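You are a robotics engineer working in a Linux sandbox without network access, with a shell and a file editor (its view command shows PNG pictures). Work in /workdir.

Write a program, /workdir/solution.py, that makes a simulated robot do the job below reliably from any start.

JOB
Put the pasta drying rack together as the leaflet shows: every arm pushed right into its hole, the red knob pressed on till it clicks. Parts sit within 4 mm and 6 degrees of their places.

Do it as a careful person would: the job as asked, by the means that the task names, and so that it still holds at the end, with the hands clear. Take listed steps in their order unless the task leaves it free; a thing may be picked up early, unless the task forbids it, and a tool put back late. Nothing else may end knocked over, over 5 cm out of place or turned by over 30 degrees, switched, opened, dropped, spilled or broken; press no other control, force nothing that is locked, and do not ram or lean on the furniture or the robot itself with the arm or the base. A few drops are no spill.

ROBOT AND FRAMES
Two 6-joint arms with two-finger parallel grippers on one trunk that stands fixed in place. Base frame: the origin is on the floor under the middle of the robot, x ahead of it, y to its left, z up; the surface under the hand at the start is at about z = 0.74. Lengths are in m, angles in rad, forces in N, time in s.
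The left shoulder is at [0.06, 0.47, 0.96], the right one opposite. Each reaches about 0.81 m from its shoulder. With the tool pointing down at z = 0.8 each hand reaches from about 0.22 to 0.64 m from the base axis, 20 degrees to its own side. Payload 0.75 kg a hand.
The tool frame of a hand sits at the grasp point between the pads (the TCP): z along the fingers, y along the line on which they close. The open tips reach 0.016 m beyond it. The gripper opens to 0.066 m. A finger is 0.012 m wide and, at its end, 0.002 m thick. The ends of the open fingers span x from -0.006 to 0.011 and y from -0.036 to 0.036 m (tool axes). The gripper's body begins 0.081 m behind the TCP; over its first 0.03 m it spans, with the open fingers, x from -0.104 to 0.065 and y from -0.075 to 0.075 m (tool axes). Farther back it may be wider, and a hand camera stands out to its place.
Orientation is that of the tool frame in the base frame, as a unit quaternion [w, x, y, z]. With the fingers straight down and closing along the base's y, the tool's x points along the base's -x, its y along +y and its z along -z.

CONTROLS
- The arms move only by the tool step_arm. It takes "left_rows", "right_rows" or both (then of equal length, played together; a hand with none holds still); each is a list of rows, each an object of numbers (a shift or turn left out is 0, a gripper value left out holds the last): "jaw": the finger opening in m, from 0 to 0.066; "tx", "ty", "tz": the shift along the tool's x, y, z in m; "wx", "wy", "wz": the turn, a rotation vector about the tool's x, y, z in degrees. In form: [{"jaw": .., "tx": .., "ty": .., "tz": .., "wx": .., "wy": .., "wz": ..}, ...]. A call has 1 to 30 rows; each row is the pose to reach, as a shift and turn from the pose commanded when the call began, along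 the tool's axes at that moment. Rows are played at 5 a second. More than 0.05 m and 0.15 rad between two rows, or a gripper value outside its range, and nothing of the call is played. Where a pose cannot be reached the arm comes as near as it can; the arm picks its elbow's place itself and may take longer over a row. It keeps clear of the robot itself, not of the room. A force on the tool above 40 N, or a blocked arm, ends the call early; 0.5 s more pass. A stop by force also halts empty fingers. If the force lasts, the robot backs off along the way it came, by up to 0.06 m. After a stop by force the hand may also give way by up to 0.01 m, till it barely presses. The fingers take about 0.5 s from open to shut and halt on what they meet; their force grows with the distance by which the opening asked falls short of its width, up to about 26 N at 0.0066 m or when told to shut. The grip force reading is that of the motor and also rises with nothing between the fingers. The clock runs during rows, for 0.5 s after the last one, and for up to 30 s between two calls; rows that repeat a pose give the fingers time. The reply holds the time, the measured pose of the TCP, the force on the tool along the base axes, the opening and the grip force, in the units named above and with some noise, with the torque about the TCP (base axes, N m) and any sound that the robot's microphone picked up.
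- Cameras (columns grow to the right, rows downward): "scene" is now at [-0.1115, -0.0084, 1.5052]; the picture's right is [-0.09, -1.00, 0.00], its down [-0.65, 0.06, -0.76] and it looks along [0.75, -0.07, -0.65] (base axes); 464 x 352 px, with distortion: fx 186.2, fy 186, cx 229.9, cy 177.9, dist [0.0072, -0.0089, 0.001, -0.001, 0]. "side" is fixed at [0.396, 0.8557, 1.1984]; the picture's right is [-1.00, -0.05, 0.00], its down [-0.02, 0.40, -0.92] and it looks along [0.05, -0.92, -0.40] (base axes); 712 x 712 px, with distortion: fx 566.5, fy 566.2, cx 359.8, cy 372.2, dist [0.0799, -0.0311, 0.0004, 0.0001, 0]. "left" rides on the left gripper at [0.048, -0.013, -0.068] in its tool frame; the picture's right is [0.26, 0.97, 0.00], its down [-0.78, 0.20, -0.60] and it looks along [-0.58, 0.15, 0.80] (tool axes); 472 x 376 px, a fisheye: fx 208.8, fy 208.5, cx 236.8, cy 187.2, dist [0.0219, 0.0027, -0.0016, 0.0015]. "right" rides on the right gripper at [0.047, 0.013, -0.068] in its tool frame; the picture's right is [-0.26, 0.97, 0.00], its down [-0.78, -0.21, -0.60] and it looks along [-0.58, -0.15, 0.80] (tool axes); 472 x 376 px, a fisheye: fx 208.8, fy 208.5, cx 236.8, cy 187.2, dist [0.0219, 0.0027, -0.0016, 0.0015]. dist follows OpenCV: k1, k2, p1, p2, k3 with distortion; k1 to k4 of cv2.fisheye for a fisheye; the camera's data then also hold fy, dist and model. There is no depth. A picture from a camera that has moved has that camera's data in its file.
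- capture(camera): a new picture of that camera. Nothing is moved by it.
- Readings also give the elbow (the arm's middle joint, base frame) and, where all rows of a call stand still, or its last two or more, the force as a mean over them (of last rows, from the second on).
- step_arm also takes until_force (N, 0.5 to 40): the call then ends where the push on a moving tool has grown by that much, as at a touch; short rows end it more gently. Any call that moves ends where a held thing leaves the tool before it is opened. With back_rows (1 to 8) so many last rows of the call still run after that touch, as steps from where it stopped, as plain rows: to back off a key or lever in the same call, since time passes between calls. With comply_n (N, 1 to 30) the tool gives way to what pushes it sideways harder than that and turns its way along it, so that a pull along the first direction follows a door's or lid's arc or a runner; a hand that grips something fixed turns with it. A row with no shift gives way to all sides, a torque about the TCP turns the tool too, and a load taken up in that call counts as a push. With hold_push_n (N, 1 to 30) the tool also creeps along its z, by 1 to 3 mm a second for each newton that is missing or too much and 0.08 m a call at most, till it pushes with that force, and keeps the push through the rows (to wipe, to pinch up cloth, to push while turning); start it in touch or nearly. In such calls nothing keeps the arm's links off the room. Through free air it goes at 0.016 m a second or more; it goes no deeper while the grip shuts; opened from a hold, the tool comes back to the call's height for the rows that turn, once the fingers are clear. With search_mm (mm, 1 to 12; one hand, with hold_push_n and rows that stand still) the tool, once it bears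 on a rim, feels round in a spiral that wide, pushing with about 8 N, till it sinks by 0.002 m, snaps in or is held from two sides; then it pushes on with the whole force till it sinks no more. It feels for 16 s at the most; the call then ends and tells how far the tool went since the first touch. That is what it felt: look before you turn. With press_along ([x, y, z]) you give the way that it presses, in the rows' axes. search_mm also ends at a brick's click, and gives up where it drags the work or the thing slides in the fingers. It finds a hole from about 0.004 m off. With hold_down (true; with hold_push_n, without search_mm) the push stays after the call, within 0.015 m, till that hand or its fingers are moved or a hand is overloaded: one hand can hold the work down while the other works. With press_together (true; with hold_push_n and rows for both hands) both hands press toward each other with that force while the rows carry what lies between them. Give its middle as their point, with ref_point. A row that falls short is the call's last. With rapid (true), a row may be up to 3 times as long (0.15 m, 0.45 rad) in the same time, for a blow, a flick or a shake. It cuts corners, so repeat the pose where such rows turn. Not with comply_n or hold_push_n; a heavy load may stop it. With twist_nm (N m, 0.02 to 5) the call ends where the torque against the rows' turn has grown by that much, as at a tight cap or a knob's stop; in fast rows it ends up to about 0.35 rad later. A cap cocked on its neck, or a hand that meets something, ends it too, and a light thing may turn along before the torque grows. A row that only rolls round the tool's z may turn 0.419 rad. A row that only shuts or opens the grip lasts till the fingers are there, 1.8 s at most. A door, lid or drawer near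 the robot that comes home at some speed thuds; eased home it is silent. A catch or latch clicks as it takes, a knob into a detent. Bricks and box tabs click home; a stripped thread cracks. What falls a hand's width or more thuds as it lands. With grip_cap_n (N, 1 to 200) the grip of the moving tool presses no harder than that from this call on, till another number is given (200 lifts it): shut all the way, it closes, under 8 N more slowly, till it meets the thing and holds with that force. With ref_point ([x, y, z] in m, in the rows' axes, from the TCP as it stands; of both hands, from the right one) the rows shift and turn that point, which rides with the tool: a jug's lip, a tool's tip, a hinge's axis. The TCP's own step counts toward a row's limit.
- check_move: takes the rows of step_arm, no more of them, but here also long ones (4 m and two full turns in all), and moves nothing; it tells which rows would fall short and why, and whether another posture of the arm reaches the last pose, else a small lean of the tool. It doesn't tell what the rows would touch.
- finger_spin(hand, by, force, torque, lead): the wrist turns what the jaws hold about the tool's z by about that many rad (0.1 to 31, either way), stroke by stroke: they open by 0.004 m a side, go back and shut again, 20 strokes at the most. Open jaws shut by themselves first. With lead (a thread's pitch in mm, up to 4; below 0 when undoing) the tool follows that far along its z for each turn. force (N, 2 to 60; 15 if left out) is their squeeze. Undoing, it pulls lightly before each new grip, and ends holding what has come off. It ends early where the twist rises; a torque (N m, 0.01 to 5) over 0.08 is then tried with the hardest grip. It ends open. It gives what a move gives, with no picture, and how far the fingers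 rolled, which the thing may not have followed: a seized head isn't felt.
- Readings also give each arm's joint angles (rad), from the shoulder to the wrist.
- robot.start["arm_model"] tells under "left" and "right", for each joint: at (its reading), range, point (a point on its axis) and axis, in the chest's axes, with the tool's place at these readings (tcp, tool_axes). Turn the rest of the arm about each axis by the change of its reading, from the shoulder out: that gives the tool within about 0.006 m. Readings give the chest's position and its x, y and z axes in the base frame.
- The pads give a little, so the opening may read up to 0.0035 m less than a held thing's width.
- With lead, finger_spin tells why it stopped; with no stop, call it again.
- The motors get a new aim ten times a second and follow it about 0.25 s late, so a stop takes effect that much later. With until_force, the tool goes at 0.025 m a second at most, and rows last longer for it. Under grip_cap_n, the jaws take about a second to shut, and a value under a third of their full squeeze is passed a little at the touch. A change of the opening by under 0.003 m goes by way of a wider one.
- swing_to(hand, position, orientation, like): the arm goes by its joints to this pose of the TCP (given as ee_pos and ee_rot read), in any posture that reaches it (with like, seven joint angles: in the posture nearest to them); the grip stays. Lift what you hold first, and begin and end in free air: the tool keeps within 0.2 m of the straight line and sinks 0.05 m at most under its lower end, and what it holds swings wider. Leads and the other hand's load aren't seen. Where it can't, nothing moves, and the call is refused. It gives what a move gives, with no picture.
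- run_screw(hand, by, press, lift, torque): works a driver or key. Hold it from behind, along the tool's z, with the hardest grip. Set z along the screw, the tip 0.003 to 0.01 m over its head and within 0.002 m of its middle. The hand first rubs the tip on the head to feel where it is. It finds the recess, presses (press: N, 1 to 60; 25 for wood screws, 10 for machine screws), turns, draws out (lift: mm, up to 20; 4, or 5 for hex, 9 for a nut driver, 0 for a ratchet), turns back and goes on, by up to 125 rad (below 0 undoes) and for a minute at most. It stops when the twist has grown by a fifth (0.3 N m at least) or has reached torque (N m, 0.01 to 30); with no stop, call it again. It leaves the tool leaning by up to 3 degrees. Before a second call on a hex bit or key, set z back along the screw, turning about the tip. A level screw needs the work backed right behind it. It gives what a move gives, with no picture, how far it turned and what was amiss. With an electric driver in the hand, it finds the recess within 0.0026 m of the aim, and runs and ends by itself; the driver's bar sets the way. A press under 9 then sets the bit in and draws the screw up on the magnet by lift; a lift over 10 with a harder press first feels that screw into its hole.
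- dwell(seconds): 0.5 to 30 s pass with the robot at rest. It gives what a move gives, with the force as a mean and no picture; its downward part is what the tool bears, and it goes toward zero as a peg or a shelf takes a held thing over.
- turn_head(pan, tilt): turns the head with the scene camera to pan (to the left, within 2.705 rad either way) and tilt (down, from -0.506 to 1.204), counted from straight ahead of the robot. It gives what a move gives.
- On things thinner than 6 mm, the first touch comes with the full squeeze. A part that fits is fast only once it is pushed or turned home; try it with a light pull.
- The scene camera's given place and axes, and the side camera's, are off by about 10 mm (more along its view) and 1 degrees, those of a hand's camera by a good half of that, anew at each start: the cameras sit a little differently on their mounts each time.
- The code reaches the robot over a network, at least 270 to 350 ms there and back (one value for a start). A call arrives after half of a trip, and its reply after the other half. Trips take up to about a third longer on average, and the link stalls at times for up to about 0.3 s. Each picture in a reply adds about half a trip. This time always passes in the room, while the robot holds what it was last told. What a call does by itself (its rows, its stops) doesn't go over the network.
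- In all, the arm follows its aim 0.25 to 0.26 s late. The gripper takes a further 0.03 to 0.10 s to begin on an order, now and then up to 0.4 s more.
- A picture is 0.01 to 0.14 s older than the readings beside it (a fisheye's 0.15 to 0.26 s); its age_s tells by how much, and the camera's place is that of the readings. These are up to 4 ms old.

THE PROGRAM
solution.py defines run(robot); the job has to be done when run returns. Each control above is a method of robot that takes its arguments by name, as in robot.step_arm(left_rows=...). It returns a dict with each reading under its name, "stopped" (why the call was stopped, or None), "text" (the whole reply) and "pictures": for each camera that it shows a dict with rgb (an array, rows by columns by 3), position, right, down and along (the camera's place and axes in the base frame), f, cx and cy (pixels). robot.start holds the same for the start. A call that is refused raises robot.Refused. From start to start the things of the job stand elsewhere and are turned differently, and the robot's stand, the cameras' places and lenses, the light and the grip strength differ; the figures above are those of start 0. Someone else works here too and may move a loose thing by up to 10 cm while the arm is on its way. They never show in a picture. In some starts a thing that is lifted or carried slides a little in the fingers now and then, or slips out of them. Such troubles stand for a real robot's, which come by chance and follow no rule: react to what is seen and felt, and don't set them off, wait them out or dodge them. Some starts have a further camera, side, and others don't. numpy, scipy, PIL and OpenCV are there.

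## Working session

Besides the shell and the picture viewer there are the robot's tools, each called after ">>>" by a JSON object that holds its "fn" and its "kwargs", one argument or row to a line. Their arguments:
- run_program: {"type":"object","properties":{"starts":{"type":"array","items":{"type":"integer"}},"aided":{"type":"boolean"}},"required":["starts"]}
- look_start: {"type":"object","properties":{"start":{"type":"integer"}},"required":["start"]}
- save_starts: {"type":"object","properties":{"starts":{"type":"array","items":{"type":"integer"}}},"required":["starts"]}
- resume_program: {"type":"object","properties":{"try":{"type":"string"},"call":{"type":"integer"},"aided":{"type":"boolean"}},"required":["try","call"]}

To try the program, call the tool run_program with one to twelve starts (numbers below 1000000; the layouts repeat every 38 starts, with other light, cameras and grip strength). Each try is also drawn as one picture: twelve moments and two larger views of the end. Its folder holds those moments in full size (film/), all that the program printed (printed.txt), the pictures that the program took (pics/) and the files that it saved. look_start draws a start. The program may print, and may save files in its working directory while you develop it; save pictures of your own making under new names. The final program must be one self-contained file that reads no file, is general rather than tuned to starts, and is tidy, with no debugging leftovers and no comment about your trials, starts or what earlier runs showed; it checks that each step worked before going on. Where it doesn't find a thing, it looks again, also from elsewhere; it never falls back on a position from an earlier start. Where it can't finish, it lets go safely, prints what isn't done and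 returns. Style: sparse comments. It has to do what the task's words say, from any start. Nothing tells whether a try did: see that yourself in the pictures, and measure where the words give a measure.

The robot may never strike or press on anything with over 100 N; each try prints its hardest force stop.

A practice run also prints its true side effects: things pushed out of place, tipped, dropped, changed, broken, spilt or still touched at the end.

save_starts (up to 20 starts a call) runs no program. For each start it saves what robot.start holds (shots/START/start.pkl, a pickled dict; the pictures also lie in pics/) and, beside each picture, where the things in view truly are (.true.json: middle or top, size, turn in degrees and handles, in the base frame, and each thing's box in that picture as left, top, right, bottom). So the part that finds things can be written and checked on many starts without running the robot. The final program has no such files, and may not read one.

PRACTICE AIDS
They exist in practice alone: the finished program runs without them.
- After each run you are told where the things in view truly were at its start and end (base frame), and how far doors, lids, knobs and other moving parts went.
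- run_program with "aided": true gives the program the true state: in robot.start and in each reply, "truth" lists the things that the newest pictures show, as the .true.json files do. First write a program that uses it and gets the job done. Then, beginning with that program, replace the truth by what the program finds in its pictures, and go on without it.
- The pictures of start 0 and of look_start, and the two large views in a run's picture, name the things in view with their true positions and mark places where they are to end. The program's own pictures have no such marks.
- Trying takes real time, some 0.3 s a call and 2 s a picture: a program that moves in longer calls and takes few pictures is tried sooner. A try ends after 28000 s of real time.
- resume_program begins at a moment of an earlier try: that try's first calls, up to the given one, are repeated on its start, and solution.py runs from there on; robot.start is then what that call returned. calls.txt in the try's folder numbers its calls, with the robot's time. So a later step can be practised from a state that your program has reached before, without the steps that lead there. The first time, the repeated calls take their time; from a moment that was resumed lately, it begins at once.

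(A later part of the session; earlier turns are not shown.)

```bash
cd /workdir && sed -n 305,450p src/g_job.py; cat src/z_run.py
```

```text
        arm.travel(next((path[-1] for path in above if path is not None), q), part.jaw)
        for k in range(1 if part is DOWEL else 3):
            seen = self.recognise(arm.look(), part, T)
            if k and norm(gap(T, seen)[3:]) < 0.2:
                break
            if part is DOWEL and seen[2, 3] < BOARD_TOP + 0.011:
                part, holes = STRAY, []
            if part is not STRAY and norm((seen - T)[:2, 3]) < 0.018:
                self.correct((seen - T)[:3, 3] * [1, 1, 0], seen[:3, 3], 0.25)
            self.bodies[spot.name] = placed(seen, part.balls)
            cost, T, G, q = self.plan(arm, part, Spot(spot.name, seen), holes)
            if cost > 50:
                raise Trouble(f"the {part.name} is out of reach")
            arm.travel(q, part.jaw)
        arm.held = self.close_on(arm, part, part.loose_shape, T, G)
        arm.part, arm.origin = part, arm.pose @ arm.held
        self.vacated += [frame(arm.origin[:3, 3], aim(heading(arm.origin[:, 2]), 0))] * (part is DOWEL)
        del self.bodies[spot.name]
        self.tried.pop()
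        if part is POST and T[2, 2] < 0.9 and cost > MAKESHIFT - 3:
            self.drag(arm)
            raise Trouble("the post lies too far off")
        arm.slide(frame(Z * 0.05) @ arm.pose, step=0.006)
        felt(arm)

    def drag(self, arm):
        """Draws the fallen post over the table toward the shoulder, as far as the way is clear."""
        way = unit((arm.shoulder - arm.pose[:3, 3]) * [1, 1, 0])
        poses = [frame(way * d + Z * 0.001) @ arm.pose for d in np.arange(0, 0.125, 0.01)]
        q = arm.trace(poses, arm.q)
        if q is not None:
            room = self.room(arm, q, arm.width, arm.load)
            arm.slide(poses[np.cumprod(room[1:] > room[0] - 0.003).sum()], step=0.005, free=False)
        self.let_go(arm, POST)

    def fetch_any(self, part, holes):
        spot = min(self.candidates(part), key=lambda spot: self.failures(spot.pose))
        cost, arm = cheapest((self.plan(arm, part, spot, holes)[0], arm) for arm in self.arms)
        if cost > 50:
            self.tried.append(spot.pose[:3, 3])
            raise Trouble(f"the {part.name} is out of reach")
        self.fetch(arm, part, spot, holes)
        return arm

    def let_go(self, arm, part):
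        arm.slide(arm.pose, free=False)
        arm.part = None
        arm.grip(part.width + 0.007)
        arm.grip(part.jaw)
        arm.slide(arm.pose @ frame(-Z * 0.05))

    def free_rests(self, arm):
        """Poses of the hand, with costs, that lay its dowel in a rest. One that hangs swings level as it lands."""
        held = swung(arm.held, min(120 * DEG - np.arccos(arm.held[2, 2]), 0))
        G = inv(held)
        G = frame(-Z * (G[2, 3] - np.clip(G[2, 3], -0.025, 0.025))) @ turn(-Z * heading(G[:, 2])) @ G
        rests = [(0, T) for T in self.vacated] + [(2, board @ rest) for board, _ in self.slabs[1:] for rest in RESTS]
        costs, rests = zip(*[(cost, T @ end) for cost, T in rests for end in (np.eye(4), DOWN)])
        loose = np.vstack([NOTHING] + [balls for name, balls in self.bodies.items() if "arm" in name])
        room = spacing(np.array([placed(T, DOWEL.balls) for T in rests]), loose).min(1)
        return [T @ G for T in rests], costs + 200 * (0.02 - room).clip(0)

    def berths(self, arm):
        """Poses of the hand, with their costs, that lay its knob on the open table so that it can be taken properly."""
        reach, apart = (norm((FIELD - p)[..., :2], axis=2) for p in (arm.shoulder, self.foot[:3, 3]))
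        cost = np.abs(reach - 0.44) + 6 * (0.07 - self.scene.open_table()).clip(0)
        cost += 3 * (0.24 - apart).clip(0) + 0.2 * apart
        place = FIELD.reshape(-1, 3)[cost.argmin()] + Z * (TABLE + 0.018)
        poses = [frame(place, R) @ frame(-arm.held[:3, 3]) for R in FROM_ABOVE]
        axes = np.array([(T @ arm.held)[:3, 2] for T in poses])
        ease = arm.ease([[frame(place, aim(heading(-axis), 55 * DEG, np.pi))] for axis in axes])[1]
        return poses, 4 * np.abs(axes[:, 2] - 0.33) + 20 * (axes[:, 2] - 0.5).clip(0) - 3 * ease.clip(-0.3)

    def put_back(self, arm):
        with suppress(Unseen):
            felt(arm)
        if arm.part is POST:
            poses, cost = [arm.origin @ inv(arm.held)], 0
        else:
            poses, cost = self.berths(arm) if arm.part is KNOB else self.free_rests(arm)
        lift = 0.05 if arm.part is POST else 0.09
        q, ease = arm.ease([[frame(Z * up) @ T for up in (lift, 0.002)] for T in poses])
        room = self.room(arm, q[:, 1], arm.part.jaw, ignore=("other arm",))
        k = np.argmin(cost - 2 * ease + 200 * (0.004 - room).clip(0) + 100 * (ease < 0.02))
        if ease[k] < 0:
            raise Trouble(f"the {arm.part.name} can't be put back")
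        arm.travel(q[k, 0])
        arm.settle(frame(Z * 0.022) @ poses[k], 0.002)
        arm.slide(frame(Z * 0.002) @ poses[k], step=0.004, free=False)
        self.let_go(arm, arm.part)

    # -------------------------------------------------------- the steps

    def bring(self, arm, holes, see, side, elevation, distance):
        """Sets up the other hand to watch, then carries the held part to the hole."""
        watcher, part = self.other(arm), arm.part
        seen = site = None
        for _ in range(4):
            options = holes()
            cost, q = self.entries(arm, part, inv(arm.held), options)
            k = cost.argmin()
            if cost[k] > 50:
                raise Stuck(f"the {part.name} can't be brought to its hole like this")
            H = options[k][1]
            if seen is not None and norm(gap(H, before)[:3]) < 0.015 and norm(gap(H, before)[3:]) < 0.3:
                break
            before, hand = H, arm.forward(q[k, 0])
            target = apply(H, -Z * 0.025) + Z * 0.02 if part is DOWEL else H[:3, 3]
            self.watch(watcher, target, heading(hand[:3, 2]) + side * watcher.flip[1], elevation, distance,
                       np.vstack(arm.body(q[k], arm.width, arm.load)))
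            site, seen = see(watcher)
        arm.travel(q[k, 0])
        return watcher, site, seen, inv(site) @ H

    def see_foot(self, arm, learn=False):
        view = arm.look()
        fit = locate(view, foot_shape, self.foot, view.doubt(self.foot, 0.02, 0.07), "foot", True)
        foot = view.upright(fit.pose, FOOT_TOP)
        if learn:
            shift = foot[:3, 3] - self.foot[:3, 3]
            self.skew = self.skew + shift
            self.correct(shift, foot[:3, 3], np.inf)
        self.foot = foot
        return foot, fit.pose

    def work_place(self):
        """The place for the foot that suits both arms best, with a clear way to it and room to turn."""
        start = self.foot[:3, 3]
        places = lattice(np.arange(0.38, 0.6, 0.01), np.arange(-0.14, 0.15, 0.01), [FOOT_TOP])
        ways = start + (places - start)[:, None] * np.linspace(0.3, 1, 8)[:, None]
        room = {f"board {k}": norm((np.abs(apply(inv(T), ways)[..., :2]) - half).clip(0), axis=2)
                for k, (T, half) in enumerate(self.slabs[1:])}
        room.update({name: norm(ways[..., None, :2] - balls[:, :2], axis=3).min(2) - 0.02
                     for name, balls in self.bodies.items() if name != "rack"})
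        cost = norm((places[:, :2] - HOME) * [1.5, 1], axis=1)
        cost += 10 * (0.126 - np.min([*room.values(), np.ones(ways.shape[:2])], 0)).clip(0).max(1)
        lasting = [r[:, -1] for name, r in room.items() if not name.startswith("post")]
        return places[np.argmin(cost + 0.5 * (0.17 - np.min([*lasting, np.ones(len(places))], 0)).clip(0))]

    def astray(self):
        return (self.work_place() - self.rack[:3, 3]) * [1, 1, 0]

    def place_foot(self):
        """Slides the foot until the head sees it where both hands can work at it."""
        self.survey()
        for _ in range(3):
def run(robot):
    job = Job(robot)
    agenda = job.agenda()
    try:
        for name in list(agenda):
            job.attempt(agenda[name])
            del agenda[name]
        print("The rack is put together.")
    except Trouble as trouble:
        print(f"Stopped because {trouble}. Not done: {', '.join(agenda)}.")
    try:
        job.attempt(job.stand_clear)
    except Trouble as trouble:
        print(f"The hands aren't clear because {trouble}.")
```

```bash
cd /workdir && cat src/d_arm.py src/e_rig.py
```

```text
# ---------------------------------------------------------------- arm geometry and path planning

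SHOULDER = np.array([0.06, -0.47, 0.96])
UPPER, FORE, HAND, BEND = 0.30594, 0.3, 0.2, 0.1974
LOW = np.array([-3.054, -1.815, 0.035, -3.054, -1.833, -3.054])
HIGH = np.array([3.054, 1.2217, 3.107, 3.054, 2.199, 3.054])

# Bodies are sets of balls: x, y, z, radius.
FINGER = np.array([[3, 2, 11, 6], [3, 4, 0, 9], [3, 7, -13, 13], [-7, 11, -28, 13], [14, 11, -28, 13],
                   [-10, 15, -42, 15], [18, 15, -42, 15], [3, 18, -62, 22]]) / 1000
PALM = np.array([[x, y, -85, 20] for x in (-11, 17) for y in (-60, -30, 0, 30, 60)]
                + [[56, 13, -80, 14], [-4, 0, -110, 32], [0, 0, -145, 37], [0, 0, -175, 35], [0, 0, -200, 35],
                   [-80, 0, -112, 30], [-45, 0, -120, 20]]) / 1000
NOTHING = np.zeros((0, 4))


def rod(a, b, r):
    n = int(norm(np.subtract(b, a)) / max(1.2 * r, 0.015)) + 2
    return np.c_[np.linspace(a, b, n), np.full(n, r)]


def placed(T, balls):
    return np.c_[apply(T, balls[:, :3]), balls[:, 3]]


def shell(balls):
    """Points on the skin of the balls."""
    return (balls[:, None, :3] + balls[:, None, 3:] * unit(lattice(*[(-1, 0, 1)] * 3))).reshape(-1, 3)


RAILS = np.vstack([rod([-0.135, y, 0.009], [0.028, y, 0.009], 0.008) for y in (-0.047, 0.047)])


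def spin(axis, angles):
    return rot(np.outer(angles, axis))


class Chain:
    """Kinematics of one arm, for many postures at once; the left arm mirrors the right."""

    def __init__(self, side):
        self.flip = np.array([1, -1.0 if side == "left" else 1, 1])
        self.shoulder = SHOULDER * self.flip

    def links(self, q):
        q = np.atleast_2d(q)
        base = spin(Z, q[:, 0])
        elbow = SHOULDER + (base @ spin(Y, q[:, 1] + BEND))[..., 2] * UPPER
        fore = base @ spin(Y, q[:, 1] + q[:, 2])
        wrist = elbow + fore[..., 2] * FORE
        R = fore @ spin(Z, q[:, 3]) @ spin(Y, q[:, 4]) @ spin(Z, q[:, 5])
        T = np.tile(np.eye(4), (len(q), 1, 1))
        T[:, :3, :3], T[:, :3, 3] = R * np.outer(self.flip, self.flip), (wrist + R[..., 2] * HAND) * self.flip
        return elbow * self.flip, wrist * self.flip, T

    def forward(self, q):
        T = self.links(q)[2]
        return T if np.ndim(q) == 2 else T[0]

    def inverse(self, T):
        """Both wrist solutions for each pose, and their margin to the limits (below 0: out of reach)."""
        T = np.reshape(T, (-1, 4, 4))
        R = T[:, :3, :3] * np.outer(self.flip, self.flip)
        w = T[:, :3, 3] * self.flip - R[..., 2] * HAND - SHOULDER
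        reach = norm(w, axis=1)
        d = np.clip(reach, 0.05, UPPER + FORE - 1e-6)
        yaw, lean = np.arctan2(w[:, 1], w[:, 0]), np.arctan2(norm(w[:, :2], axis=1), w[:, 2])
        upper = lean - np.arccos((UPPER ** 2 + d * d - FORE ** 2) / (2 * UPPER * d))
        fore = lean + np.arccos((FORE ** 2 + d * d - UPPER ** 2) / (2 * FORE * d))
        W = (spin(Z, yaw) @ spin(Y, fore)).transpose(0, 2, 1) @ R
        q = np.stack([np.c_[yaw, upper - BEND, fore - upper + BEND, np.arctan2(s * W[:, 1, 2], s * W[:, 0, 2]),
                            s * np.arccos(np.clip(W[:, 2, 2], -1, 1)), np.arctan2(s * W[:, 2, 1], -s * W[:, 2, 0])]
                      for s in (1, -1)], 1)
        margin = np.minimum(np.minimum(q - LOW, HIGH - q).min(2), 6 * (UPPER + FORE - reach)[:, None])
        return q, margin

    def trace(self, poses, q):
        """The postures that lead on from q through the poses; None if the arm can't follow."""
        path = []
        for options, margin in zip(*self.inverse(np.array(poses))):
            k = np.abs(options - q).max(1).argmin()
            if margin[k] < 0 or np.abs(options[k] - q).max() > 1.7:
                return None
            q = options[k]
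            path.append(q)

    def ease(self, tracks, branch=0):
        """Postures along each track of poses, and how easily the arm follows it (below 0: it can't)."""
        q, margin = self.inverse(np.array(tracks))
        q = q[:, branch].reshape(len(tracks), -1, 6)
        margin = np.minimum(margin[:, branch].reshape(q.shape[:2]), np.abs(q[..., 4]) - 0.15).min(1)
        return q, np.clip(1.3 - np.abs(np.diff(q, axis=1, prepend=q[:, :1])).max((1, 2)), None, margin.clip(None, 0.35))

    def body(self, q, width, load=NOTHING):
        """Balls of fingers, load, palm and arm, in that order, for each posture."""
        elbow, wrist, T = self.links(q)
        finger = FINGER + [0, width / 2, 0, 0]
        hand = np.vstack([finger, finger * [1, -1, 1, 1], load, PALM * np.r_[self.flip, 1]])
        centres = hand[:, :3] @ T[:, :3, :3].transpose(0, 2, 1) + T[:, None, :3, 3]
        arm = [wrist + (elbow - wrist) * t for t in np.linspace(0.13, 1, 7)] + [(elbow + self.shoulder) / 2]
        radii = np.r_[hand[:, 3], [0.036] * 6, 0.05, 0.05]
        centres = np.concatenate([centres, np.stack(arm, 1)], 1)
        return np.concatenate([centres, np.broadcast_to(radii[:, None], centres.shape[:2] + (1,))], 2)


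def spacing(bodies, balls):
    """For each ball of each body, the room to the nearest of the other balls."""
    if not len(balls):
        return np.ones(bodies.shape[:2])
    P, C, r = np.float32(bodies[..., :3].reshape(-1, 3)), np.float32(balls[:, :3]), np.float32(balls[:, 3])
    near = [(np.sqrt(np.maximum((p * p).sum(1)[:, None] - 2 * p @ C.T + (C * C).sum(1), 0)) - r).min(1)
            for p in np.array_split(P, len(P) // 4000 + 1)]
    return np.concatenate(near).reshape(bodies.shape[:2]) - bodies[..., 3]


def steps(a, b, size=0.06):
    n = int(np.abs((b - a) * [1, 1, 1, 0.55, 0.55, 0.45]).max() / size) + 1
    return a + np.outer(np.arange(1, n + 1) / n, b - a)


# Ways out of a tight place: a shift, and how far back along the tool.
DETOURS = [(Z * up, back) for up, back in ((0.06, 0), (0, 0.06), (0.06, 0.06), (0.15, 0.03), (0.1, 0.12), (0.25, 0.1))]
SIDESTEPS = [(Q[:3, 0] * 0.05 + Z * up, 0) for Q in QUARTERS for up in (0, 0.12)]


def find_path(chain, start, goal, room, detours=DETOURS):
    """Via postures from start to goal that keep clear of everything; room rates postures."""
    rng = np.random.default_rng(1)
    ends = room(np.array([start, goal]))
    nodes = [start, goal]
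    for q in (start, goal):
        T = chain.forward(q)
        for shift, back in detours:
            lifted = chain.trace([frame(shift * t) @ T @ frame(-Z * back * t) for t in (0.3, 0.6, 1)], q)
            nodes += [] if lifted is None else [lifted[-1]]
    mixes = start + np.outer(rng.random(60), goal - start) + rng.normal([0, -0.35, 0, 0, 0, 0], 0.3, (60, 6))
    mixes = np.clip(mixes, LOW + 0.1, HIGH - 0.1)
    nodes = np.vstack([nodes, mixes[room(mixes) > 0.05][:16]])
    cost = norm((nodes[:, None] - nodes) * [1, 1, 1, 0.3, 0.4, 0.2], axis=2) + 0.05
    checked = set()
    while True:
        total, before = dijkstra(np.where(np.isfinite(cost), cost, 0), indices=0, return_predecessors=True)
        if not np.isfinite(total[1]):
            return find_path(chain, start, goal, room, DETOURS + SIDESTEPS) if detours is DETOURS else None
        route = [1]
        while route[0]:
            route.insert(0, before[route[0]])
        fresh = [edge for edge in zip(route, route[1:]) if edge not in checked]
        if not fresh:
            return nodes[route]
        for a, b in fresh:
            path = steps(nodes[a], nodes[b], 0.025)
            free, tips = room(path), chain.forward(path)[:, :3, 3]
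            away = norm(tips[:, None] - chain.forward(nodes[:2])[:, :3, 3], axis=2)
            needed = np.minimum((ends - 0.004 + 0.1 * away).min(1), 0.015)
            wanted = np.minimum((ends + 0.4 * away).min(1), 0.05)
            cost[a, b] += np.inf if (free < needed).any() else 12 * np.maximum(wanted - free, 0).sum()
            checked.add((a, b))


# ---------------------------------------------------------------- driving the robot

OPEN = 0.066


class Trouble(Exception):
    """A step didn't work."""


class Unseen(Trouble):
    """A thing wasn't where it was looked for."""


class Stuck(Trouble):
    """The held part has to be put down and taken anew."""


def friction_band(chain, q):
    """How far each joint rests from its command after a move up, and after a move down."""
    elbow, wrist, T = chain.links(q)
    way = unit(wrist - chain.shoulder - np.outer(wrist[:, 2] - chain.shoulder[2], Z))
    e, w, t = (((p - chain.shoulder) * way).sum(1) for p in (elbow, wrist, T[:, :3, 3]))
    a, b = (e + w + t)[:, None] / 3, ((w + t) / 2 - e)[:, None]
    up = np.array([-2.9, -0.4, -4, -2.6, -3, -2.3]) + a * [0, 14, 0, 0, 0, 0] + b * [0, 0, 19, 0, 0, 0]
    down = np.array([2.7, 0.5, 3.3, 0.7, 4, 1]) + a * [0, 85, 0, 0, 0, 0] + b * [0, 0, 39, 0, 0, 0]
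    return up / 1000, down / 1000


def straight(A, B, step=0.01):
    x = gap(A, B)
    n = int(max(norm(x[:3]) / step, norm(x[3:]) / (5 * step))) + 1
    return [A @ twist(x * (k + 1) / n) for k in range(n)]


class Arm(Chain):
    """Poses and postures have the readings' error taken out; only command and orders are in the robot's terms."""

    def __init__(self, rig, side):
        super().__init__(side)
        self.rig, self.side = rig, side
        self.error, self.bias = np.zeros(6), np.zeros(6)
        self.command = self.pose
        self.mount = self.camera_fix = None
        self.part = self.held = self.origin = None

    def reading(self, name):
        return self.rig.state[f"{self.side}_{name}"]

    @property
    def q(self):
        return np.delete(self.reading("joint angles"), 2) + self.error

    @property
    def correction(self):
        return self.forward(self.q) @ inv(self.forward(self.q - self.error))

    @property
    def pose(self):
        R = Rotation.from_quat(np.roll(self.reading("ee_rot"), -1)).as_matrix()
        return self.correction @ frame(self.reading("ee_pos"), R)

    @property
    def width(self):
        return self.reading("width")

    @property
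    def load(self):
        return placed(self.held, self.part.balls) if self.part else NOTHING

    def balls(self):
        return self.body(self.q, self.width, self.load)[0]

    def play(self, poses, jaw=None, **options):
        rows = []
        for T in poses:
            rows += straight(rows[-1] if rows else self.command, T, 0.028)
        for k in range(0, len(rows), 30):
            shifts = [gap(self.command, T) * np.repeat([1, 1 / DEG], 3) for T in rows[k:k + 30]]
            shifts = [dict(zip(("tx", "ty", "tz", "wx", "wy", "wz"), x.tolist())) for x in shifts]
            shifts = shifts if jaw is None else [dict(x, jaw=jaw) for x in shifts]
            reply = self.rig.call("step_arm", **{self.side + "_rows": shifts}, **options)
            self.command = rows[k:k + 30][-1]
            if reply["stopped"]:
                self.resync()
                raise Trouble(f"the {self.side} arm was stopped: {reply['stopped']}")

    def lead(self, path, before):
        """The commands that bring the joints to the postures of path in spite of friction and sag."""
        way = np.clip(np.diff(path, axis=0, prepend=before[None]) / 0.001, -1, 1)
        up, down = friction_band(self, path)
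        return path - (up + down) / 2 - way * (up - down) / 2 - self.bias - self.error

    def exact_q(self):
        path = self.trace([self.pose], self.q)
        return self.q if path is None else path[0]

    def learn(self, q):
        miss = self.exact_q() - q
        if np.abs(miss).max() < 0.1:
            self.bias = np.clip(self.bias + 0.6 * np.clip(miss, -0.02, 0.02), -0.04, 0.04)

    def swing(self, q):
        order = self.lead(q[None], self.q)[0]
        T = self.forward(order)
        reply = self.rig.call("swing_to", hand=self.side, position=T[:3, 3].tolist(),
                              orientation=np.roll(Rotation.from_matrix(T[:3, :3]).as_quat(), 1).tolist(),
                              like=np.insert(order, 2, 0).tolist())
        self.command = T
        return reply

    def resync(self):
        try:
            self.swing(self.q)
        except Trouble:
            self.command = inv(self.correction) @ self.pose

    def slide(self, *poses, step=0.01, free=True, **options):
        """Straight from where the hand is through the poses; free: nothing is touched at the end."""
        line_up = [self.pose]
        for T in poses:
            line_up += straight(line_up[-1], T, step)
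        path = self.trace(line_up[1:], self.q)
        if path is None:
            raise Trouble(f"the {self.side} arm can't reach")
        self.play(self.forward(self.lead(path, self.exact_q())), **options)
        if free:
            self.learn(path[-1])

    def settle(self, T, tolerance=0.001, tries=4):
        for _ in range(tries):
            x = gap(self.pose, T)
            if norm(x[:3]) < tolerance and norm(x[3:]) < 15 * tolerance:
                break
            self.slide(T)

    def touch(self, T):
        """Goes toward T as far as the fingertips can."""
        with suppress(Trouble):
            self.slide(T, step=0.004, free=False, until_force=12)

    def glide(self, q, **options):
        self.play(self.forward(self.lead(steps(self.q, q), self.q)), **options)

    def rise(self, height=1.1):
        """Lifts the hand by the shoulder, which takes it straight up at first."""
        path = self.q - np.outer(np.arange(0, 1, 0.02), np.eye(6)[1])
        self.glide(path[np.argmax(self.forward(path)[:, 2, 3] > height)])

    def nudge(self, *shifts, **options):
        """Small moves on from the present command, with the slack of joints that turn back taken up first."""
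        q = self.exact_q()
        path, order = self.trace([frame(shift) @ self.pose for shift in shifts], q), self.trace([self.command], q)
        if path is None or order is None:
            raise Trouble(f"the {self.side} arm can't reach")
        orders, order = [], order[0]
        for before, goal in zip([q, *path], path):
            way = np.sign(goal - before) * (np.abs(goal - before) > 0.0015)
            order = order + goal - before
            order = order + way * (way * (self.lead(goal[None], before)[0] - order) - 0.004).clip(0)
            orders.append(order)
        self.play(self.forward(np.array(orders)), **options)

    def stages(self, a, b):
        """Splits a joint move so that the tool runs nearly straight in each part."""
        tips = self.forward(np.linspace(a, b, 9))[:, :3, 3]
        if norm(tips - np.linspace(tips[0], tips[-1], 9), axis=1).max() < 0.035 and np.abs(b - a).max() < 2:
            return [b]
        return self.stages(a, (a + b) / 2) + self.stages((a + b) / 2, b)

    def elbow_room(self, q, width=OPEN):
        return spacing(self.body(q, width, self.load), self.rig.other(self).balls()).min()

    def sweep(self, q):
        """One joint move. With the post on an outstretched arm it goes slowly, or its inertia would read as a blow."""
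        reply = None
        if self.part is not POST or min(self.q[2], q[2]) > 1.25:
            with suppress(Trouble):
                reply = self.swing(q)
        if reply is None:
            self.glide(q)
        if reply and reply["stopped"] or np.abs(self.q - q).max() > 0.25:
            self.resync()
            raise Trouble(f"the {self.side} arm was stopped on its way")

    def travel(self, goal, jaw=None):
        width = max(self.width, jaw or 0)
        route = find_path(self, self.q, goal, lambda q: self.rig.room(self, q, width, self.load))
        if route is None or self.elbow_room(goal, width) < -0.003:
            raise Trouble(f"no clear way for the {self.side} arm")
        for a, b in zip(route, route[1:]):
            for q in self.stages(a, b):
                self.sweep(q)
        self.learn(goal)
        if jaw is not None and abs(jaw - self.width) > 0.002:
            self.grip(jaw)

    def grip(self, jaw, force=200):
        self.play([self.command] * 2, min(jaw, OPEN), grip_cap_n=force)

    def clasp(self, width, gently):
        """Shuts with full force; gently at first, where a jolt could topple something."""
        self.grip(width + 0.007)
        if gently:
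            self.grip(0, 4)
        before = self.reading("grasp_force")
        self.grip(0)
        if gently and self.reading("grasp_force") < before + 3:
            self.grip(width + 0.004)
            self.grip(0)

    def look(self):
        view = View(self.rig.picture(self.side))
        view.pose = self.correction @ view.pose @ self.camera_fix
        view.tool = view.pose @ inv(self.mount)
        return view.without(finger_hulls(view.tool, self.width))

    def calibrate(self):
        """Finds how the camera truly sits on the hand from the outline of the open fingers."""
        view = View(self.rig.picture(self.side))
        fit = view.search(fingers_shape(self.width), self.pose, spread(0.006, 0.008, view.eye(self.pose)), 4000)
        if fit.share < 0.65:
            return False
        self.mount = inv(fit.pose) @ view.pose
        self.camera_fix = inv(view.pose) @ self.pose @ self.mount
        return True


class Rig:
    def __init__(self, robot):
        self.robot, self.state = robot, robot.start
        self.left, self.right = Arm(self, "left"), Arm(self, "right")
        self.arms = self.left, self.right
        self.bodies, self.slabs, self.snaps, self.tries = {}, [], 0, 0

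    def call(self, name, **arguments):
        try:
            reply = getattr(self.robot, name)(**arguments)
        except self.robot.Refused as refusal:
            raise Trouble(f"{name} was refused: {refusal}")
        self.snaps += any(word in str(reply.get("heard")) for word in ("snap", "click"))
        if "left_ee_pos" in reply:
            self.state = reply
        return reply

    def picture(self, camera):
        return self.call("capture", camera=camera)["pictures"][camera]

    def other(self, arm):
        return self.left if arm is self.right else self.right

    def room(self, arm, q, width, load=NOTHING, ignore=()):
        """How clear the arm is of the table, the things and the other arm in each posture."""
        bodies = arm.body(q, width, load)
        things = [balls for name, balls in self.bodies.items() if name not in ignore]
        things += [] if "other arm" in ignore else [self.other(arm).balls()]
        x, z, r = bodies[..., 0], bodies[..., 2], bodies[..., 3]
        room = np.minimum(spacing(bodies, np.vstack(things + [NOTHING])), z - r - TABLE)
        for T, half in self.slabs:
            P = apply(inv(T), bodies[..., :3])
            outside = np.dstack([np.abs(P[..., :2]) - half, P[..., 2]])
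            room = np.minimum(room, norm(outside.clip(0), axis=2) - r)
        trunk = np.maximum(x - 0.17, z - 0.92) - r
        return np.minimum(room, trunk).min(1)
```

```bash
cd /workdir && cat exp/far2.py tmp/r9.py exp/dev.py; cat runs/077_start1136/dev.txt | head -80
```

```text
# stage the foot far off, then set the post
import zlib
def shove(j,shift):
    choices, socket = [], j.foot[:3, 3] - Z * 0.009
    for arm, p0, swerve in itertools.product(j.arms, (75,65,55), (0, -25, 25)):
        way = heading(socket + shift - arm.shoulder) + swerve * DEG
        pitches=np.r_[[p0]*4,np.linspace(p0,42,5)]*DEG
        track = [frame(socket + (shift + unit(shift) * 0.008) * t, aim(way, pitches[k])) @ frame([-PAD[0], 0, -0.016]) for k, t in enumerate(np.linspace(0, 1, 9))]
        q, ease = arm.ease([[frame(Z * 0.06) @ track[0], *track, frame(Z * 0.05) @ track[-1]]])
        room = spacing(arm.body(q[0], 0), j.known()).min()
        choices.append((0.01*abs(swerve)-2*ease[0]+100*(ease[0]<0.005 or room<0.012), arm, q[0, 0], inv(j.foot) @ track))
    cost, arm, q, track = cheapest(choices)
    if cost > 50: say('no shove'); return
    arm.travel(q, OPEN)
    track = j.see_foot(arm)[1] @ track
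    arm.grip(0)
    arm.slide(frame(Z * 0.02) @ track[0])
    arm.settle(frame(Z * 0.018) @ track[0], 0.002)
    arm.slide(track[0], step=0.005, free=False)
    arm.slide(*track[1:], step=0.006, free=False)
    arm.slide(frame(-unit(shift) * 0.003) @ arm.pose, frame(Z * 0.05) @ arm.pose, free=False)
    arm.grip(OPEN)
def main(r):
    j=Job(r); rng=np.random.default_rng(zlib.crc32(r.start['pictures']['scene']['rgb'].tobytes()))
    for s in list(j.agenda().values())[:3]: j.attempt(s)
    goal=np.array([rng.uniform(.605,.62),rng.uniform(-.01,.01),FOOT_TOP]); ways=np.linspace(j.foot[:3,3],goal,8)
    if spacing(np.c_[ways,np.zeros(8)][None],j.known()).min()>.1:
        for _ in range(2):
            if norm(goal-j.foot[:3,3])>.012:
                try: shove(j,(goal-j.foot[:3,3])*[1,1,0])
                except Trouble as t: j.recover(t)
                j.survey()
        say('FAR',goal,tr('rack foot'))
    j.attempt(j.place_foot); say('FAR after',tr('rack foot'))
    j.attempt(j.stand_clear)
exec(open('/workdir/tools/dv.py').read())
arms=[Chain('right'),Chain('left')]
print(FOOT_TOP,PAD)
tip=frame([-PAD[0], 0, -0.016])
for y in (0,0.04):
 for x in (0.56,0.58,0.6,0.61,0.62,0.63,0.64,0.65,0.66):
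  foot=np.array([x,y,FOOT_TOP]); shift=np.array([0.47-x,-y,0]); out=[]
  for pitch in (75,65,55,48,42,39):
    best=(-9,0,0)
    for arm,swerve,fast in itertools.product(arms,(0,-25,25,-50,50),(1,2)):
        way=heading(foot - arm.shoulder) + swerve * DEG
        track=[frame(foot - Z * 0.009+shift*t, aim(way,(pitch+max(65-pitch,0)*min(fast*t,1))*DEG)) @ tip for t in np.linspace(0,1,9)]
        q, ease = arm.ease([[frame(Z*.06)@track[0]]+track+[frame(Z*.04)@track[-1]]])
        B=arm.body(q[0],0); low=(B[1,16:,2]-B[1,16:,3]).min()
        best=max(best,(round(ease[0],2),swerve,fast,low))
    out.append('%d: %.2f %3d %d %.3f'%(pitch,*best))
  print(x,y,' | '.join(out))
import pickle,time,traceback,sys
np.set_printoptions(precision=4, suppress=True, linewidth=200)
class _Log:
    n=0; f=open('log.pkl','wb')
    def append(s,x): pickle.dump(x,s.f); s.f.flush(); s.n+=1
    def __len__(s): return s.n
SPENT={}; LOG=_Log(); NOTES=[]; DEV=open('dev.txt','w'); T0=time.time(); ROB=[None]; JOB=[None]
def say(*a): print('%4d'%(len(LOG)-1),*a,file=DEV,flush=True)
class Logged:
    def __init__(s,r):
        s._r=r; s.start=r.start; s.Refused=r.Refused; LOG.append(('start',{},r.start)); s.truth=r.start.get('truth') or []; ROB[0]=s; s.known={}; s.watch()
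    def watch(s):
        for n in ('rack foot','rack post','top knob'):
            for t in s.thing(n):
                c=np.array(t['centre'])
                if n in s.known and norm(c-s.known[n])>0.02 and c[2]<0.88 and (n!='top knob' or c[2]<.78): say('MOVED',n,s.known[n],c,t['tilt'])
                s.known[n]=c
    def __getattr__(s,n):
        f=getattr(s._r,n)
        def g(**k):
            t0=time.time()
            try: o=f(**k); SPENT[n]=SPENT.get(n,0)+time.time()-t0
            except s.Refused as e: say("REFUSED",n,e); raise
            LOG.append((n,k,o))
            if o.get('pictures') and 'truth' in o: s.truth=o['truth']; s.watch()
            ex=[l for l in o['text'].split('\n') if not l.startswith(('t:','left_','right_','chest','head','taken','left joints allow','right joints allow','every row','stops so far'))]
            if ex: say('NOTE',n,ex)
            return o
        return g
    def thing(s,n): return [t for t in s.truth if t['name']==n]
def mm(x): return (np.asarray(x)*np.repeat([1000,1/DEG],3)[:len(x)]).round(1)
def tr(n):
    return [(t['centre'],t['yaw'],t['tilt']) for t in ROB[0].thing(n) if n!='drying arm' or t['centre'][2]>.8]
def true_depths():
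    r=ROB[0]; p=r.thing('rack post'); f=r.known.get('rack foot')
    if not p or f is None: return None
    c=np.array(p[0]['centre']); out={}
    for t in r.thing('drying arm'):
        d=np.array(t['centre'])
        if d[2]>.83:
            ax=c+(c-f)*[1,1,0]*(d[2]-c[2])/0.105; i=int(round((d[2]-0.8505)/0.01662)); out[i]=round(1000*(0.095-norm((d-ax)[:2])),1)
    return dict(sorted((k,float(v)) for k,v in out.items()))
def hook(cls,name,after=None,before=None):
    f=getattr(cls,name) if cls else globals()[name]
    def g(*a,**k):
        if before: before(*a,**k)
        o=f(*a,**k)
        if after: after(o,*a,**k)
        return o
    setattr(cls,name,g) if cls else globals().__setitem__(name,g)
_vi=View.__init__
def _init(s,*a,**k): _vi(s,*a,**k); s.call=len(LOG)-1
View.__init__=_init
def keep(view,shape,fit,tag): NOTES.append(dict(call=view.call,tag=tag,share=fit.share,T=fit.pose,cam=view.pose,uv=np.float32(view.project(apply(fit.pose,shape(view.eye(fit.pose))[:,:3])))))
_loc=locate
def locate(view,shape,T,cov,what,wide=False,others=()):
    fit=view.search(shape,T,cov) if wide else view.follow(shape,T,cov)
    for o in others:
      if fit.share<0.72:
        f2=view.search(shape,*o)
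        if f2.score>fit.score+3 and f2.share>fit.share+.16: say('   wider',what,'%.2f %.2f'%(fit.share,f2.share),'%.1f %.1f'%(fit.score,f2.score),mm(gap(T,f2.pose)),mm(gap(T,fit.pose))); fit=f2
    keep(view,shape,fit,what); NOTES[-1].update(prior=T,cov=cov,free=np.packbits(view.free>0.5))
    if wide or fit.share<0.6 or fit.surprise>6: say('   see',what,'%.2f %.0f'%(fit.share,fit.surprise),mm(gap(T,fit.pose)))
    class V:
        search=follow=staticmethod(lambda *a:fit)
    return _loc(V,shape,T,cov,what,wide)
hook(Joint,'compare',lambda o,s,v,a,b:say('     cmp %.2f %.2f'%(a.share,b.share),mm(gap(np.eye(4),o[0])),'sd',mm(np.sqrt(np.diag(o[1])))[:5],'read',mm(gap(np.eye(4),s.offset()))[:5]))
hook(Joint,'progress',lambda o,s:say('   progress',mm(np.array([o[0][2],o[1]])),mm(o[0][:2]),'%.0fN'%s.arm.reading('grasp_force'),true_depths() if s.part is DOWEL else tr({POST:'rack post',KNOB:'top knob'}[s.part]),[t[2] for t in tr('rack post')]))
hook(Joint,'creep',lambda o,s,*a:say('      creep',mm(s.offset()[:3,3])))
hook(Job,'survey',lambda o,s:say('SURVEY t=%d real=%d'%(s.state['t'],time.time()-T0),'foot',s.foot[:2,3],tr('rack foot'),{p.name:len(v) for p,v in s.spots.items()},true_depths()))
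hook(Job,'close_on',lambda o,s,arm,part,*a:say('  gripped',arm.side,part.name,arm.width,mm(gap(a[-1],inv(o)))))
hook(Job,'turn_rack',lambda o,s,a:say('  turned',s.rack[:2,3],'%.0f'%(heading(s.rack[:,0])/DEG),tr('rack post'),tr('rack foot')),lambda s,a:say('TURN %.0f'%(a/DEG),'%.0f'%(heading(s.rack[:,0])/DEG),tr('rack post')))
hook(Job,'register',lambda o,s:say('  errors',[(a.error/DEG).round(1) for a in s.arms],s.skew))
hook(Job,'work_place',lambda o,s:say('  place',o[:2],s.foot[:2,3]))
hook(Job,'see_foot',lambda o,s,*a:say('    foot',o[0][:2,3],'%.0f'%(heading(o[0][:,0])/DEG),tr('rack foot')))
_ls=least_squares
def least_squares(*a,**k):
    f=_ls(*a,**k); say('  misfit max %.1f rms %.2f'%(np.abs(f.fun).max(),np.sqrt((f.fun**2).mean()))); return f
def _g(o,s,arm,i): say('  gauge',i,'%.1f'%(1000*o[0]),true_depths())
hook(Job,'gauge',_g)
hook(Job,'seek',lambda o,s,n:(n!='foot' or s.pan) and say('  seek',n,len(o)))
hook(Job,'recognise',lambda o,s,v,p,T:p is KNOB and say('  knob seen',o[:3,3],'tilt %.0f head %.0f'%(np.arccos(o[2,2])/DEG,heading(o[:,2])/DEG),tr('top knob')))
hook(Joint,'press',lambda o,s:say('  pressed',o,tr('top knob')))
def loose(): return [(t['name'][-4:],t['centre'],t['yaw']) for t in ROB[0].truth if t['name'] in('drying arm','rack post') and t['centre'][2]<.8 and not .7685<t['centre'][2]<.7715]
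hook(Job,'put_back',lambda o,s,a:say('PUT BACK'))
hook(Job,'survey',lambda o,s:(s.spots[STRAY] or loose()) and say('  STRAYS',[(x.pose[:2,3].round(3).tolist(),round(heading(x.pose[:,2])/DEG)) for x in s.spots[STRAY]],loose()))
hook(Job,'recover',None,lambda s,t:(say('TROUBLE',repr(sys.exc_info()[1]),[(f.name,f.lineno) for f in traceback.extract_tb(sys.exc_info()[2])][1:])))
def _a(s,step):
    JOB[0]=s; name=getattr(step,'func',step).__name__; a=getattr(step,'args',()); say('STEP',name,a)
    st={k:v for k,v in s.__dict__.items() if k in KEEP}; st['arms']=[{k:v for k,v in arm.__dict__.items() if k in('command','bias','error','mount','camera_fix')} for arm in s.arms]
    STATES[len(LOG)-1]=pickle.dumps((name,a,st))
STATES={}; KEEP=('skew','foot','rack','count','tried','pan')
hook(Job,'attempt',None,_a)
main=run
def run(robot):
    try: main(Logged(robot))
    except Exception: say(traceback.format_exc()); print('CRASH',repr(sys.exc_info()[1]))
    finally:
        say('END real=%d'%(time.time()-T0),{k:int(v) for k,v in SPENT.items()}); pickle.dump(NOTES,open('notes.pkl','wb')); pickle.dump(STATES,open('states.pkl','wb'))
   0 STEP prepare ()
   9 STEP g ()
  11 SURVEY t=15 real=17 foot [0.548 0.032] [([0.547, 0.029, 0.753], 177.0, 0)] {'post': 2, 'arm': 8, 'knob': 1, 'stray arm': 0} {}
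  14    see foot 0.92 0 [-5.3 -7.  -3.8 -0.5  1.   1.2]
  14     foot [0.5523 0.0311] 85 [([0.547, 0.029, 0.753], 177.0, 0)]
  16    see foot 0.93 0 [ 0.8  0.2  0.3 -0.9 -0.8  0.9]
  16     foot [0.549  0.0295] 86 [([0.547, 0.029, 0.753], 177.0, 0)]
  18    see foot 0.92 0 [ 0.6 -0.7 -3.2 -0.3  0.3 -0.1]
  18     foot [0.5489 0.0312] 86 [([0.547, 0.029, 0.753], 177.0, 0)]
  20    see foot 0.95 0 [-4.6 -2.5 -8.3 -0.4  1.7 -0.8]
  20     foot [0.5503 0.033 ] 85 [([0.547, 0.029, 0.753], 177.0, 0)]
  22    see foot 0.98 0 [-6.2 -3.3 -5.3 -0.7  1.5 -0.2]
  22     foot [0.5508 0.0324] 85 [([0.547, 0.029, 0.753], 177.0, 0)]
  27    see foot 0.79 2 [-9.7 13.  -5.   3.8  2.1  2.9]
  27     foot [0.5571 0.0334] 88 [([0.547, 0.029, 0.753], 177.0, 0)]
  29    see foot 0.85 1 [-12.2  13.7   7.    2.4   2.2  -0.6]
  29     foot [0.5526 0.0297] 87 [([0.547, 0.029, 0.753], 177.0, 0)]
  31    see foot 0.74 1 [ 2.7  5.3 -5.8  2.7  1.9  1.5]
  31     foot [0.5568 0.0389] 89 [([0.547, 0.029, 0.753], 177.0, 0)]
  33    see foot 0.82 1 [ -5.8  17.4 -14.2   3.5   1.6  -0.5]
  33     foot [0.5524 0.039 ] 88 [([0.547, 0.029, 0.753], 177.0, 0)]
  35    see foot 0.70 1 [-14.9  13.7  -6.5   2.7   1.6  -0.2]
  35     foot [0.5498 0.0308] 88 [([0.547, 0.029, 0.753], 177.0, 0)]
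  37   misfit max 1.4 rms 0.43
  37   errors [array([ 0.9, -0.2,  0. , -3.2, -0.8, -0.7]), array([-0.6, -0.3, -0.3,  1.4,  0.6, -1.5])] [ 0.0027 -0.0035  0.    ]
  37 STEP place_foot ()
  38 SURVEY t=67 real=114 foot [0.552 0.028] [([0.547, 0.029, 0.753], 177.0, 0)] {'post': 2, 'arm': 8, 'knob': 1, 'stray arm': 0} {}
  38   place [0.47 0.  ] [0.552 0.028]
  41 MOVED rack foot [0.547 0.029 0.753] [0.614 0.02  0.753] 0
  41    see foot 0.72 4 [ -0.7 -60.8   3.2  -0.2  -0.6   1.4]
  41     foot [0.612  0.0201] 85 [([0.614, 0.02, 0.753], 176.0, 0)]
  44 TROUBLE Trouble("the left arm can't reach") [('place_foot', 1745), ('draw_foot', 1769), ('slide', 890)]
  50 SURVEY t=91 real=149 foot [0.628 0.016] [([0.624, 0.018, 0.753], 176.0, 0)] {'post': 2, 'arm': 8, 'knob': 1, 'stray arm': 0} {}
  50   place [0.47 0.  ] [0.628 0.016]
  51 SURVEY t=91 real=158 foot [0.624 0.016] [([0.624, 0.018, 0.753], 176.0, 0)] {'post': 2, 'arm': 8, 'knob': 1, 'stray arm': 0} {}
  51   place [0.47 0.  ] [0.624 0.016]
  52 SURVEY t=91 real=165 foot [0.624 0.016] [([0.624, 0.018, 0.753], 176.0, 0)] {'post': 2, 'arm': 8, 'knob': 1, 'stray arm': 0} {}
  52   place [0.47 0.  ] [0.624 0.016]
  53 SURVEY t=91 real=174 foot [0.624 0.016] [([0.624, 0.018, 0.753], 176.0, 0)] {'post': 2, 'arm': 8, 'knob': 1, 'stray arm': 0} {}
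  53 STEP set_post ()
  54 SURVEY t=91 real=182 foot [0.628 0.016] [([0.624, 0.018, 0.753], 176.0, 0)] {'post': 2, 'arm': 8, 'knob': 1, 'stray arm': 0} {}
  54   place [0.47 0.  ] [0.628 0.016]
  55 SURVEY t=91 real=187 foot [0.628 0.016] [([0.624, 0.018, 0.753], 176.0, 0)] {'post': 2, 'arm': 8, 'knob': 1, 'stray arm': 0} {}
  55   place [0.47 0.  ] [0.628 0.016]
  56 SURVEY t=91 real=198 foot [0.628 0.016] [([0.624, 0.018, 0.753], 176.0, 0)] {'post': 2, 'arm': 8, 'knob': 2, 'stray arm': 0} {}
  56   place [0.47 0.  ] [0.628 0.016]
  57 SURVEY t=91 real=208 foot [0.624 0.016] [([0.624, 0.018, 0.753], 176.0, 0)] {'post': 2, 'arm': 8, 'knob': 1, 'stray arm': 0} {}
  61    see post 0.89 1 [10.7 19.3 -3.9 -0.3  0.5 -0.1]
  64    see post 0.86 0 [ 3.1  0.1  0.9  0.3 -0.6  0. ]
  65    see post 0.78 0 [ 2.7 -1.2  0.6 -0.3 -0.4  0.8]
  71   gripped left post 0.0395 [ 0.7  0.  -0.1 -0.   0.2  0.2]
  73    see held post 0.84 1 [  4.3   0.2 -14.2   0.3  -1.2   1.2]
  76    see foot 0.83 0 [ 1.3 -3.8  2.1  0.2  0.3  1. ]
  76     foot [0.6284 0.0175] 85 [([0.624, 0.018, 0.753], 176.0, 0)]
  79    see held post 0.74 0 [-0.2 -0.  -0.1 -0.   0.1  0.1]
  80    see post 0.89 0 [-7.3  1.3 -1.6  0.5  0.  -0.1]
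  80      cmp 0.83 0.89 [ -2.3  -1.9 -49.4   0.5   0.7  -0. ] sd [2.3 1.4 1.2 0.5 0.6] read [  4.9  -1.1 -51.3   0.1   0.8]
  82      cmp 0.81 0.86 [ 2.7 -0.9 -5.6  0.5  0.2 -0.1] sd [2.6 1.5 1.9 0.5 0.5] read [ 1.2 -0.4 -6.5  0.5  0.1]
  84      cmp 0.81 0.91 [  0.3   0.8 -15.5   0.    0.3  -0.2] sd [2.4 1.5 1.7 0.5 0.5] read [ -0.    0.8 -15.3  -0.    0.2]
  85       creep [  0.4  -0.2 -10.2]
  86       creep [-0.7  0.4 -8.1]
  87       creep [ 1.4 -1.8 -0.5]
  88       creep [-0.1 -0.6 -5.8]
  89       creep [-0.3  2.2 -6. ]
  90       creep [ 0.7  0.6 -3.3]
  91       creep [ 0.8  0.5 -3.8]
  92       creep [ 0.  -0.   1.5]
  93       creep [-0.2  0.2  3.6]
  94       creep [-0.8  1.2  5.4]
  95    progress [5.5 0.5] [-0.7  0.2] 33N [([0.624, 0.019, 0.88], 86.0, 1)] [1]
  97    progress [11.2  0.4] [-0.8 -0.1] 33N [([0.623, 0.019, 0.875], 86.0, 1)] [1]
  99    progress [18.6  0.4] [-1.  -0.2] 33N [([0.624, 0.019, 0.868], 86.0, 0)] [0]
 104    see post 0.85 0 [-0.5 -0.   1.3  0.  -0.3 -0.2]
 104 STEP set_dowel (0,)
 109 SURVEY t=192 real=323 foot [0.628 0.016] [([0.624, 0.018, 0.753], 176.0, 0)] {'post': 0, 'arm': 8, 'knob': 1, 'stray arm': 0} {}
 109 TURN 35 85 [([0.624, 0.018, 0.867], 86.0, 0)]
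 109 TROUBLE Trouble('the rack is out of reach') [('set_dowel', 1928), ('insert_dowel', 1874), ('fetch_dowel', 1869), ('face', 1850), ('g', 2067), ('turn_rack', 1809)]
 112 SURVEY t=197 real=329 foot [0.628 0.016] [([0.624, 0.018, 0.753], 176.0, 0)] {'post': 0, 'arm': 8, 'knob': 1, 'stray arm': 0} {}
 112 TURN 35 85 [([0.624, 0.018, 0.867], 86.0, 0)]
 112 TROUBLE Trouble('the rack is out of reach') [('set_dowel', 1928), ('insert_dowel', 1874), ('fetch_dowel', 1869), ('face', 1850), ('g', 2067), ('turn_rack', 1809)]
```

```bash
cd /workdir && ls -t exp | head -20; cat exp/full.py; echo ----; for f in $(grep -l states.pkl exp/*.py | grep -v dev.py); do echo $f; cat $f; done; sed -n 1,94p src/a_geo.py
```

```text
far2.py
rub.py
far.py
r1007.py
shove.py
topple.py
post.py
push.py
dev.py
chaospost.py
chaos.py
droppost.py
drop.py
knob.py
short.py
turn.py
g1.py
jam.py
full.py
e22.py
----
exp/r1007.py
def main(r):
    S=pickle.load(open('/workdir/runs/067_start1007/states.pkl','rb'))
    name,a,st=pickle.loads(S[615])
    j=Job(r); arms=st.pop('arms'); j.skew=st['skew']; j.count=7
    for arm,d in zip(j.arms,arms):
        d.pop('command'); arm.__dict__.update(d); arm.resync()
    j.rack=frame([0.448,-0.019,0.746],rot(Z*120*DEG))
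    o=j.overview(); 
    arms=sorted(tr('drying arm'),key=lambda t:t[0][2]); c=np.array(tr('rack post')[0][0]); say(arms,c)
    j.rack=frame([c[0],c[1],0.746],rot(Z*heading(np.array(arms[0][0])-c)))
    hook(Job,'plan',lambda o,s,arm,part,spot,holes:say('plan',arm.side,part.name,spot.pose[:3,3],spot.pose[:3,2],o[0],o[3]))
    hook(Arm,'travel',None,lambda arm,goal,jaw=None:pickle.dump((j.state,j.bodies,j.slabs,[a.error for a in j.arms],goal,jaw),open('trav.pkl','wb')))
    for k in range(2):
        try: j.set_dowel(7); break
        except Trouble as t: j.recover(t)
"""Puts the pasta drying rack together: post into foot, eight arms from the bottom up, knob on top."""
import copy
import itertools
from contextlib import suppress
from dataclasses import dataclass, replace
from functools import cached_property, partial

import cv2
import numpy as np
from numpy.linalg import inv, norm
from scipy.optimize import least_squares
from scipy.sparse.csgraph import dijkstra
from scipy.spatial.transform import Rotation

X, Y, Z = np.eye(3)
DEG = np.pi / 180


# ---------------------------------------------------------------- poses

def unit(v):
    v = np.asarray(v, float)
    return v / (norm(v, axis=-1, keepdims=True) + 1e-12)


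def rot(v):
    return Rotation.from_rotvec(v).as_matrix()


def rotvec(T):
    return Rotation.from_matrix(T[:3, :3]).as_rotvec()


def frame(p=(0, 0, 0), R=np.eye(3)):
    T = np.eye(4)
    T[:3, :3], T[:3, 3] = R, p
    return T


def turn(v):
    return frame(R=rot(v))


def apply(T, P):
    return np.asarray(P) @ T[:3, :3].T + T[:3, 3]


def twist(x):
    return frame(x[:3], rot(x[3:]))


def gap(A, B):
    """The shift and turn, in A's axes, that take A to B."""
    D = inv(A) @ B
    return np.r_[D[:3, 3], rotvec(D)]


def between(a, b):
    """The smallest rotation that takes direction a to b."""
    axis = np.cross(a, b)
    return rot(unit(axis) * np.arctan2(norm(axis), np.dot(a, b)))


def respun(T, like):
    """T, spun about its own z so that it lies as near as it can to like."""
    return frame(T[:3, 3], between(like[:3, 2], T[:3, 2]) @ like[:3, :3])


def adjoint(T):
    A = np.kron(np.eye(2), T[:3, :3])
    A[:3, 3:] = np.cross(T[:3, 3], T[:3, :3].T).T
    return A


def fuse(estimates):
    """The mean of poses that come with their covariances."""
    first = estimates[0][0]
    pull = sum(inv(cov) @ gap(first, T) for T, cov in estimates)
    return first @ twist(np.linalg.solve(sum(inv(cov) for _, cov in estimates), pull))


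def heading(v):
    return np.arctan2(v[1], v[0])


def wrap(angle, period=2 * np.pi):
    return (angle + period / 2) % period - period / 2


def aim(azimuth, pitch, roll=0.0):
    """Tool axes: fingers toward azimuth, pitch below level; at roll 0 the camera is underneath."""
    return rot(Z * azimuth) @ rot(Y * (np.pi / 2 + pitch)) @ rot(Z * roll)
```

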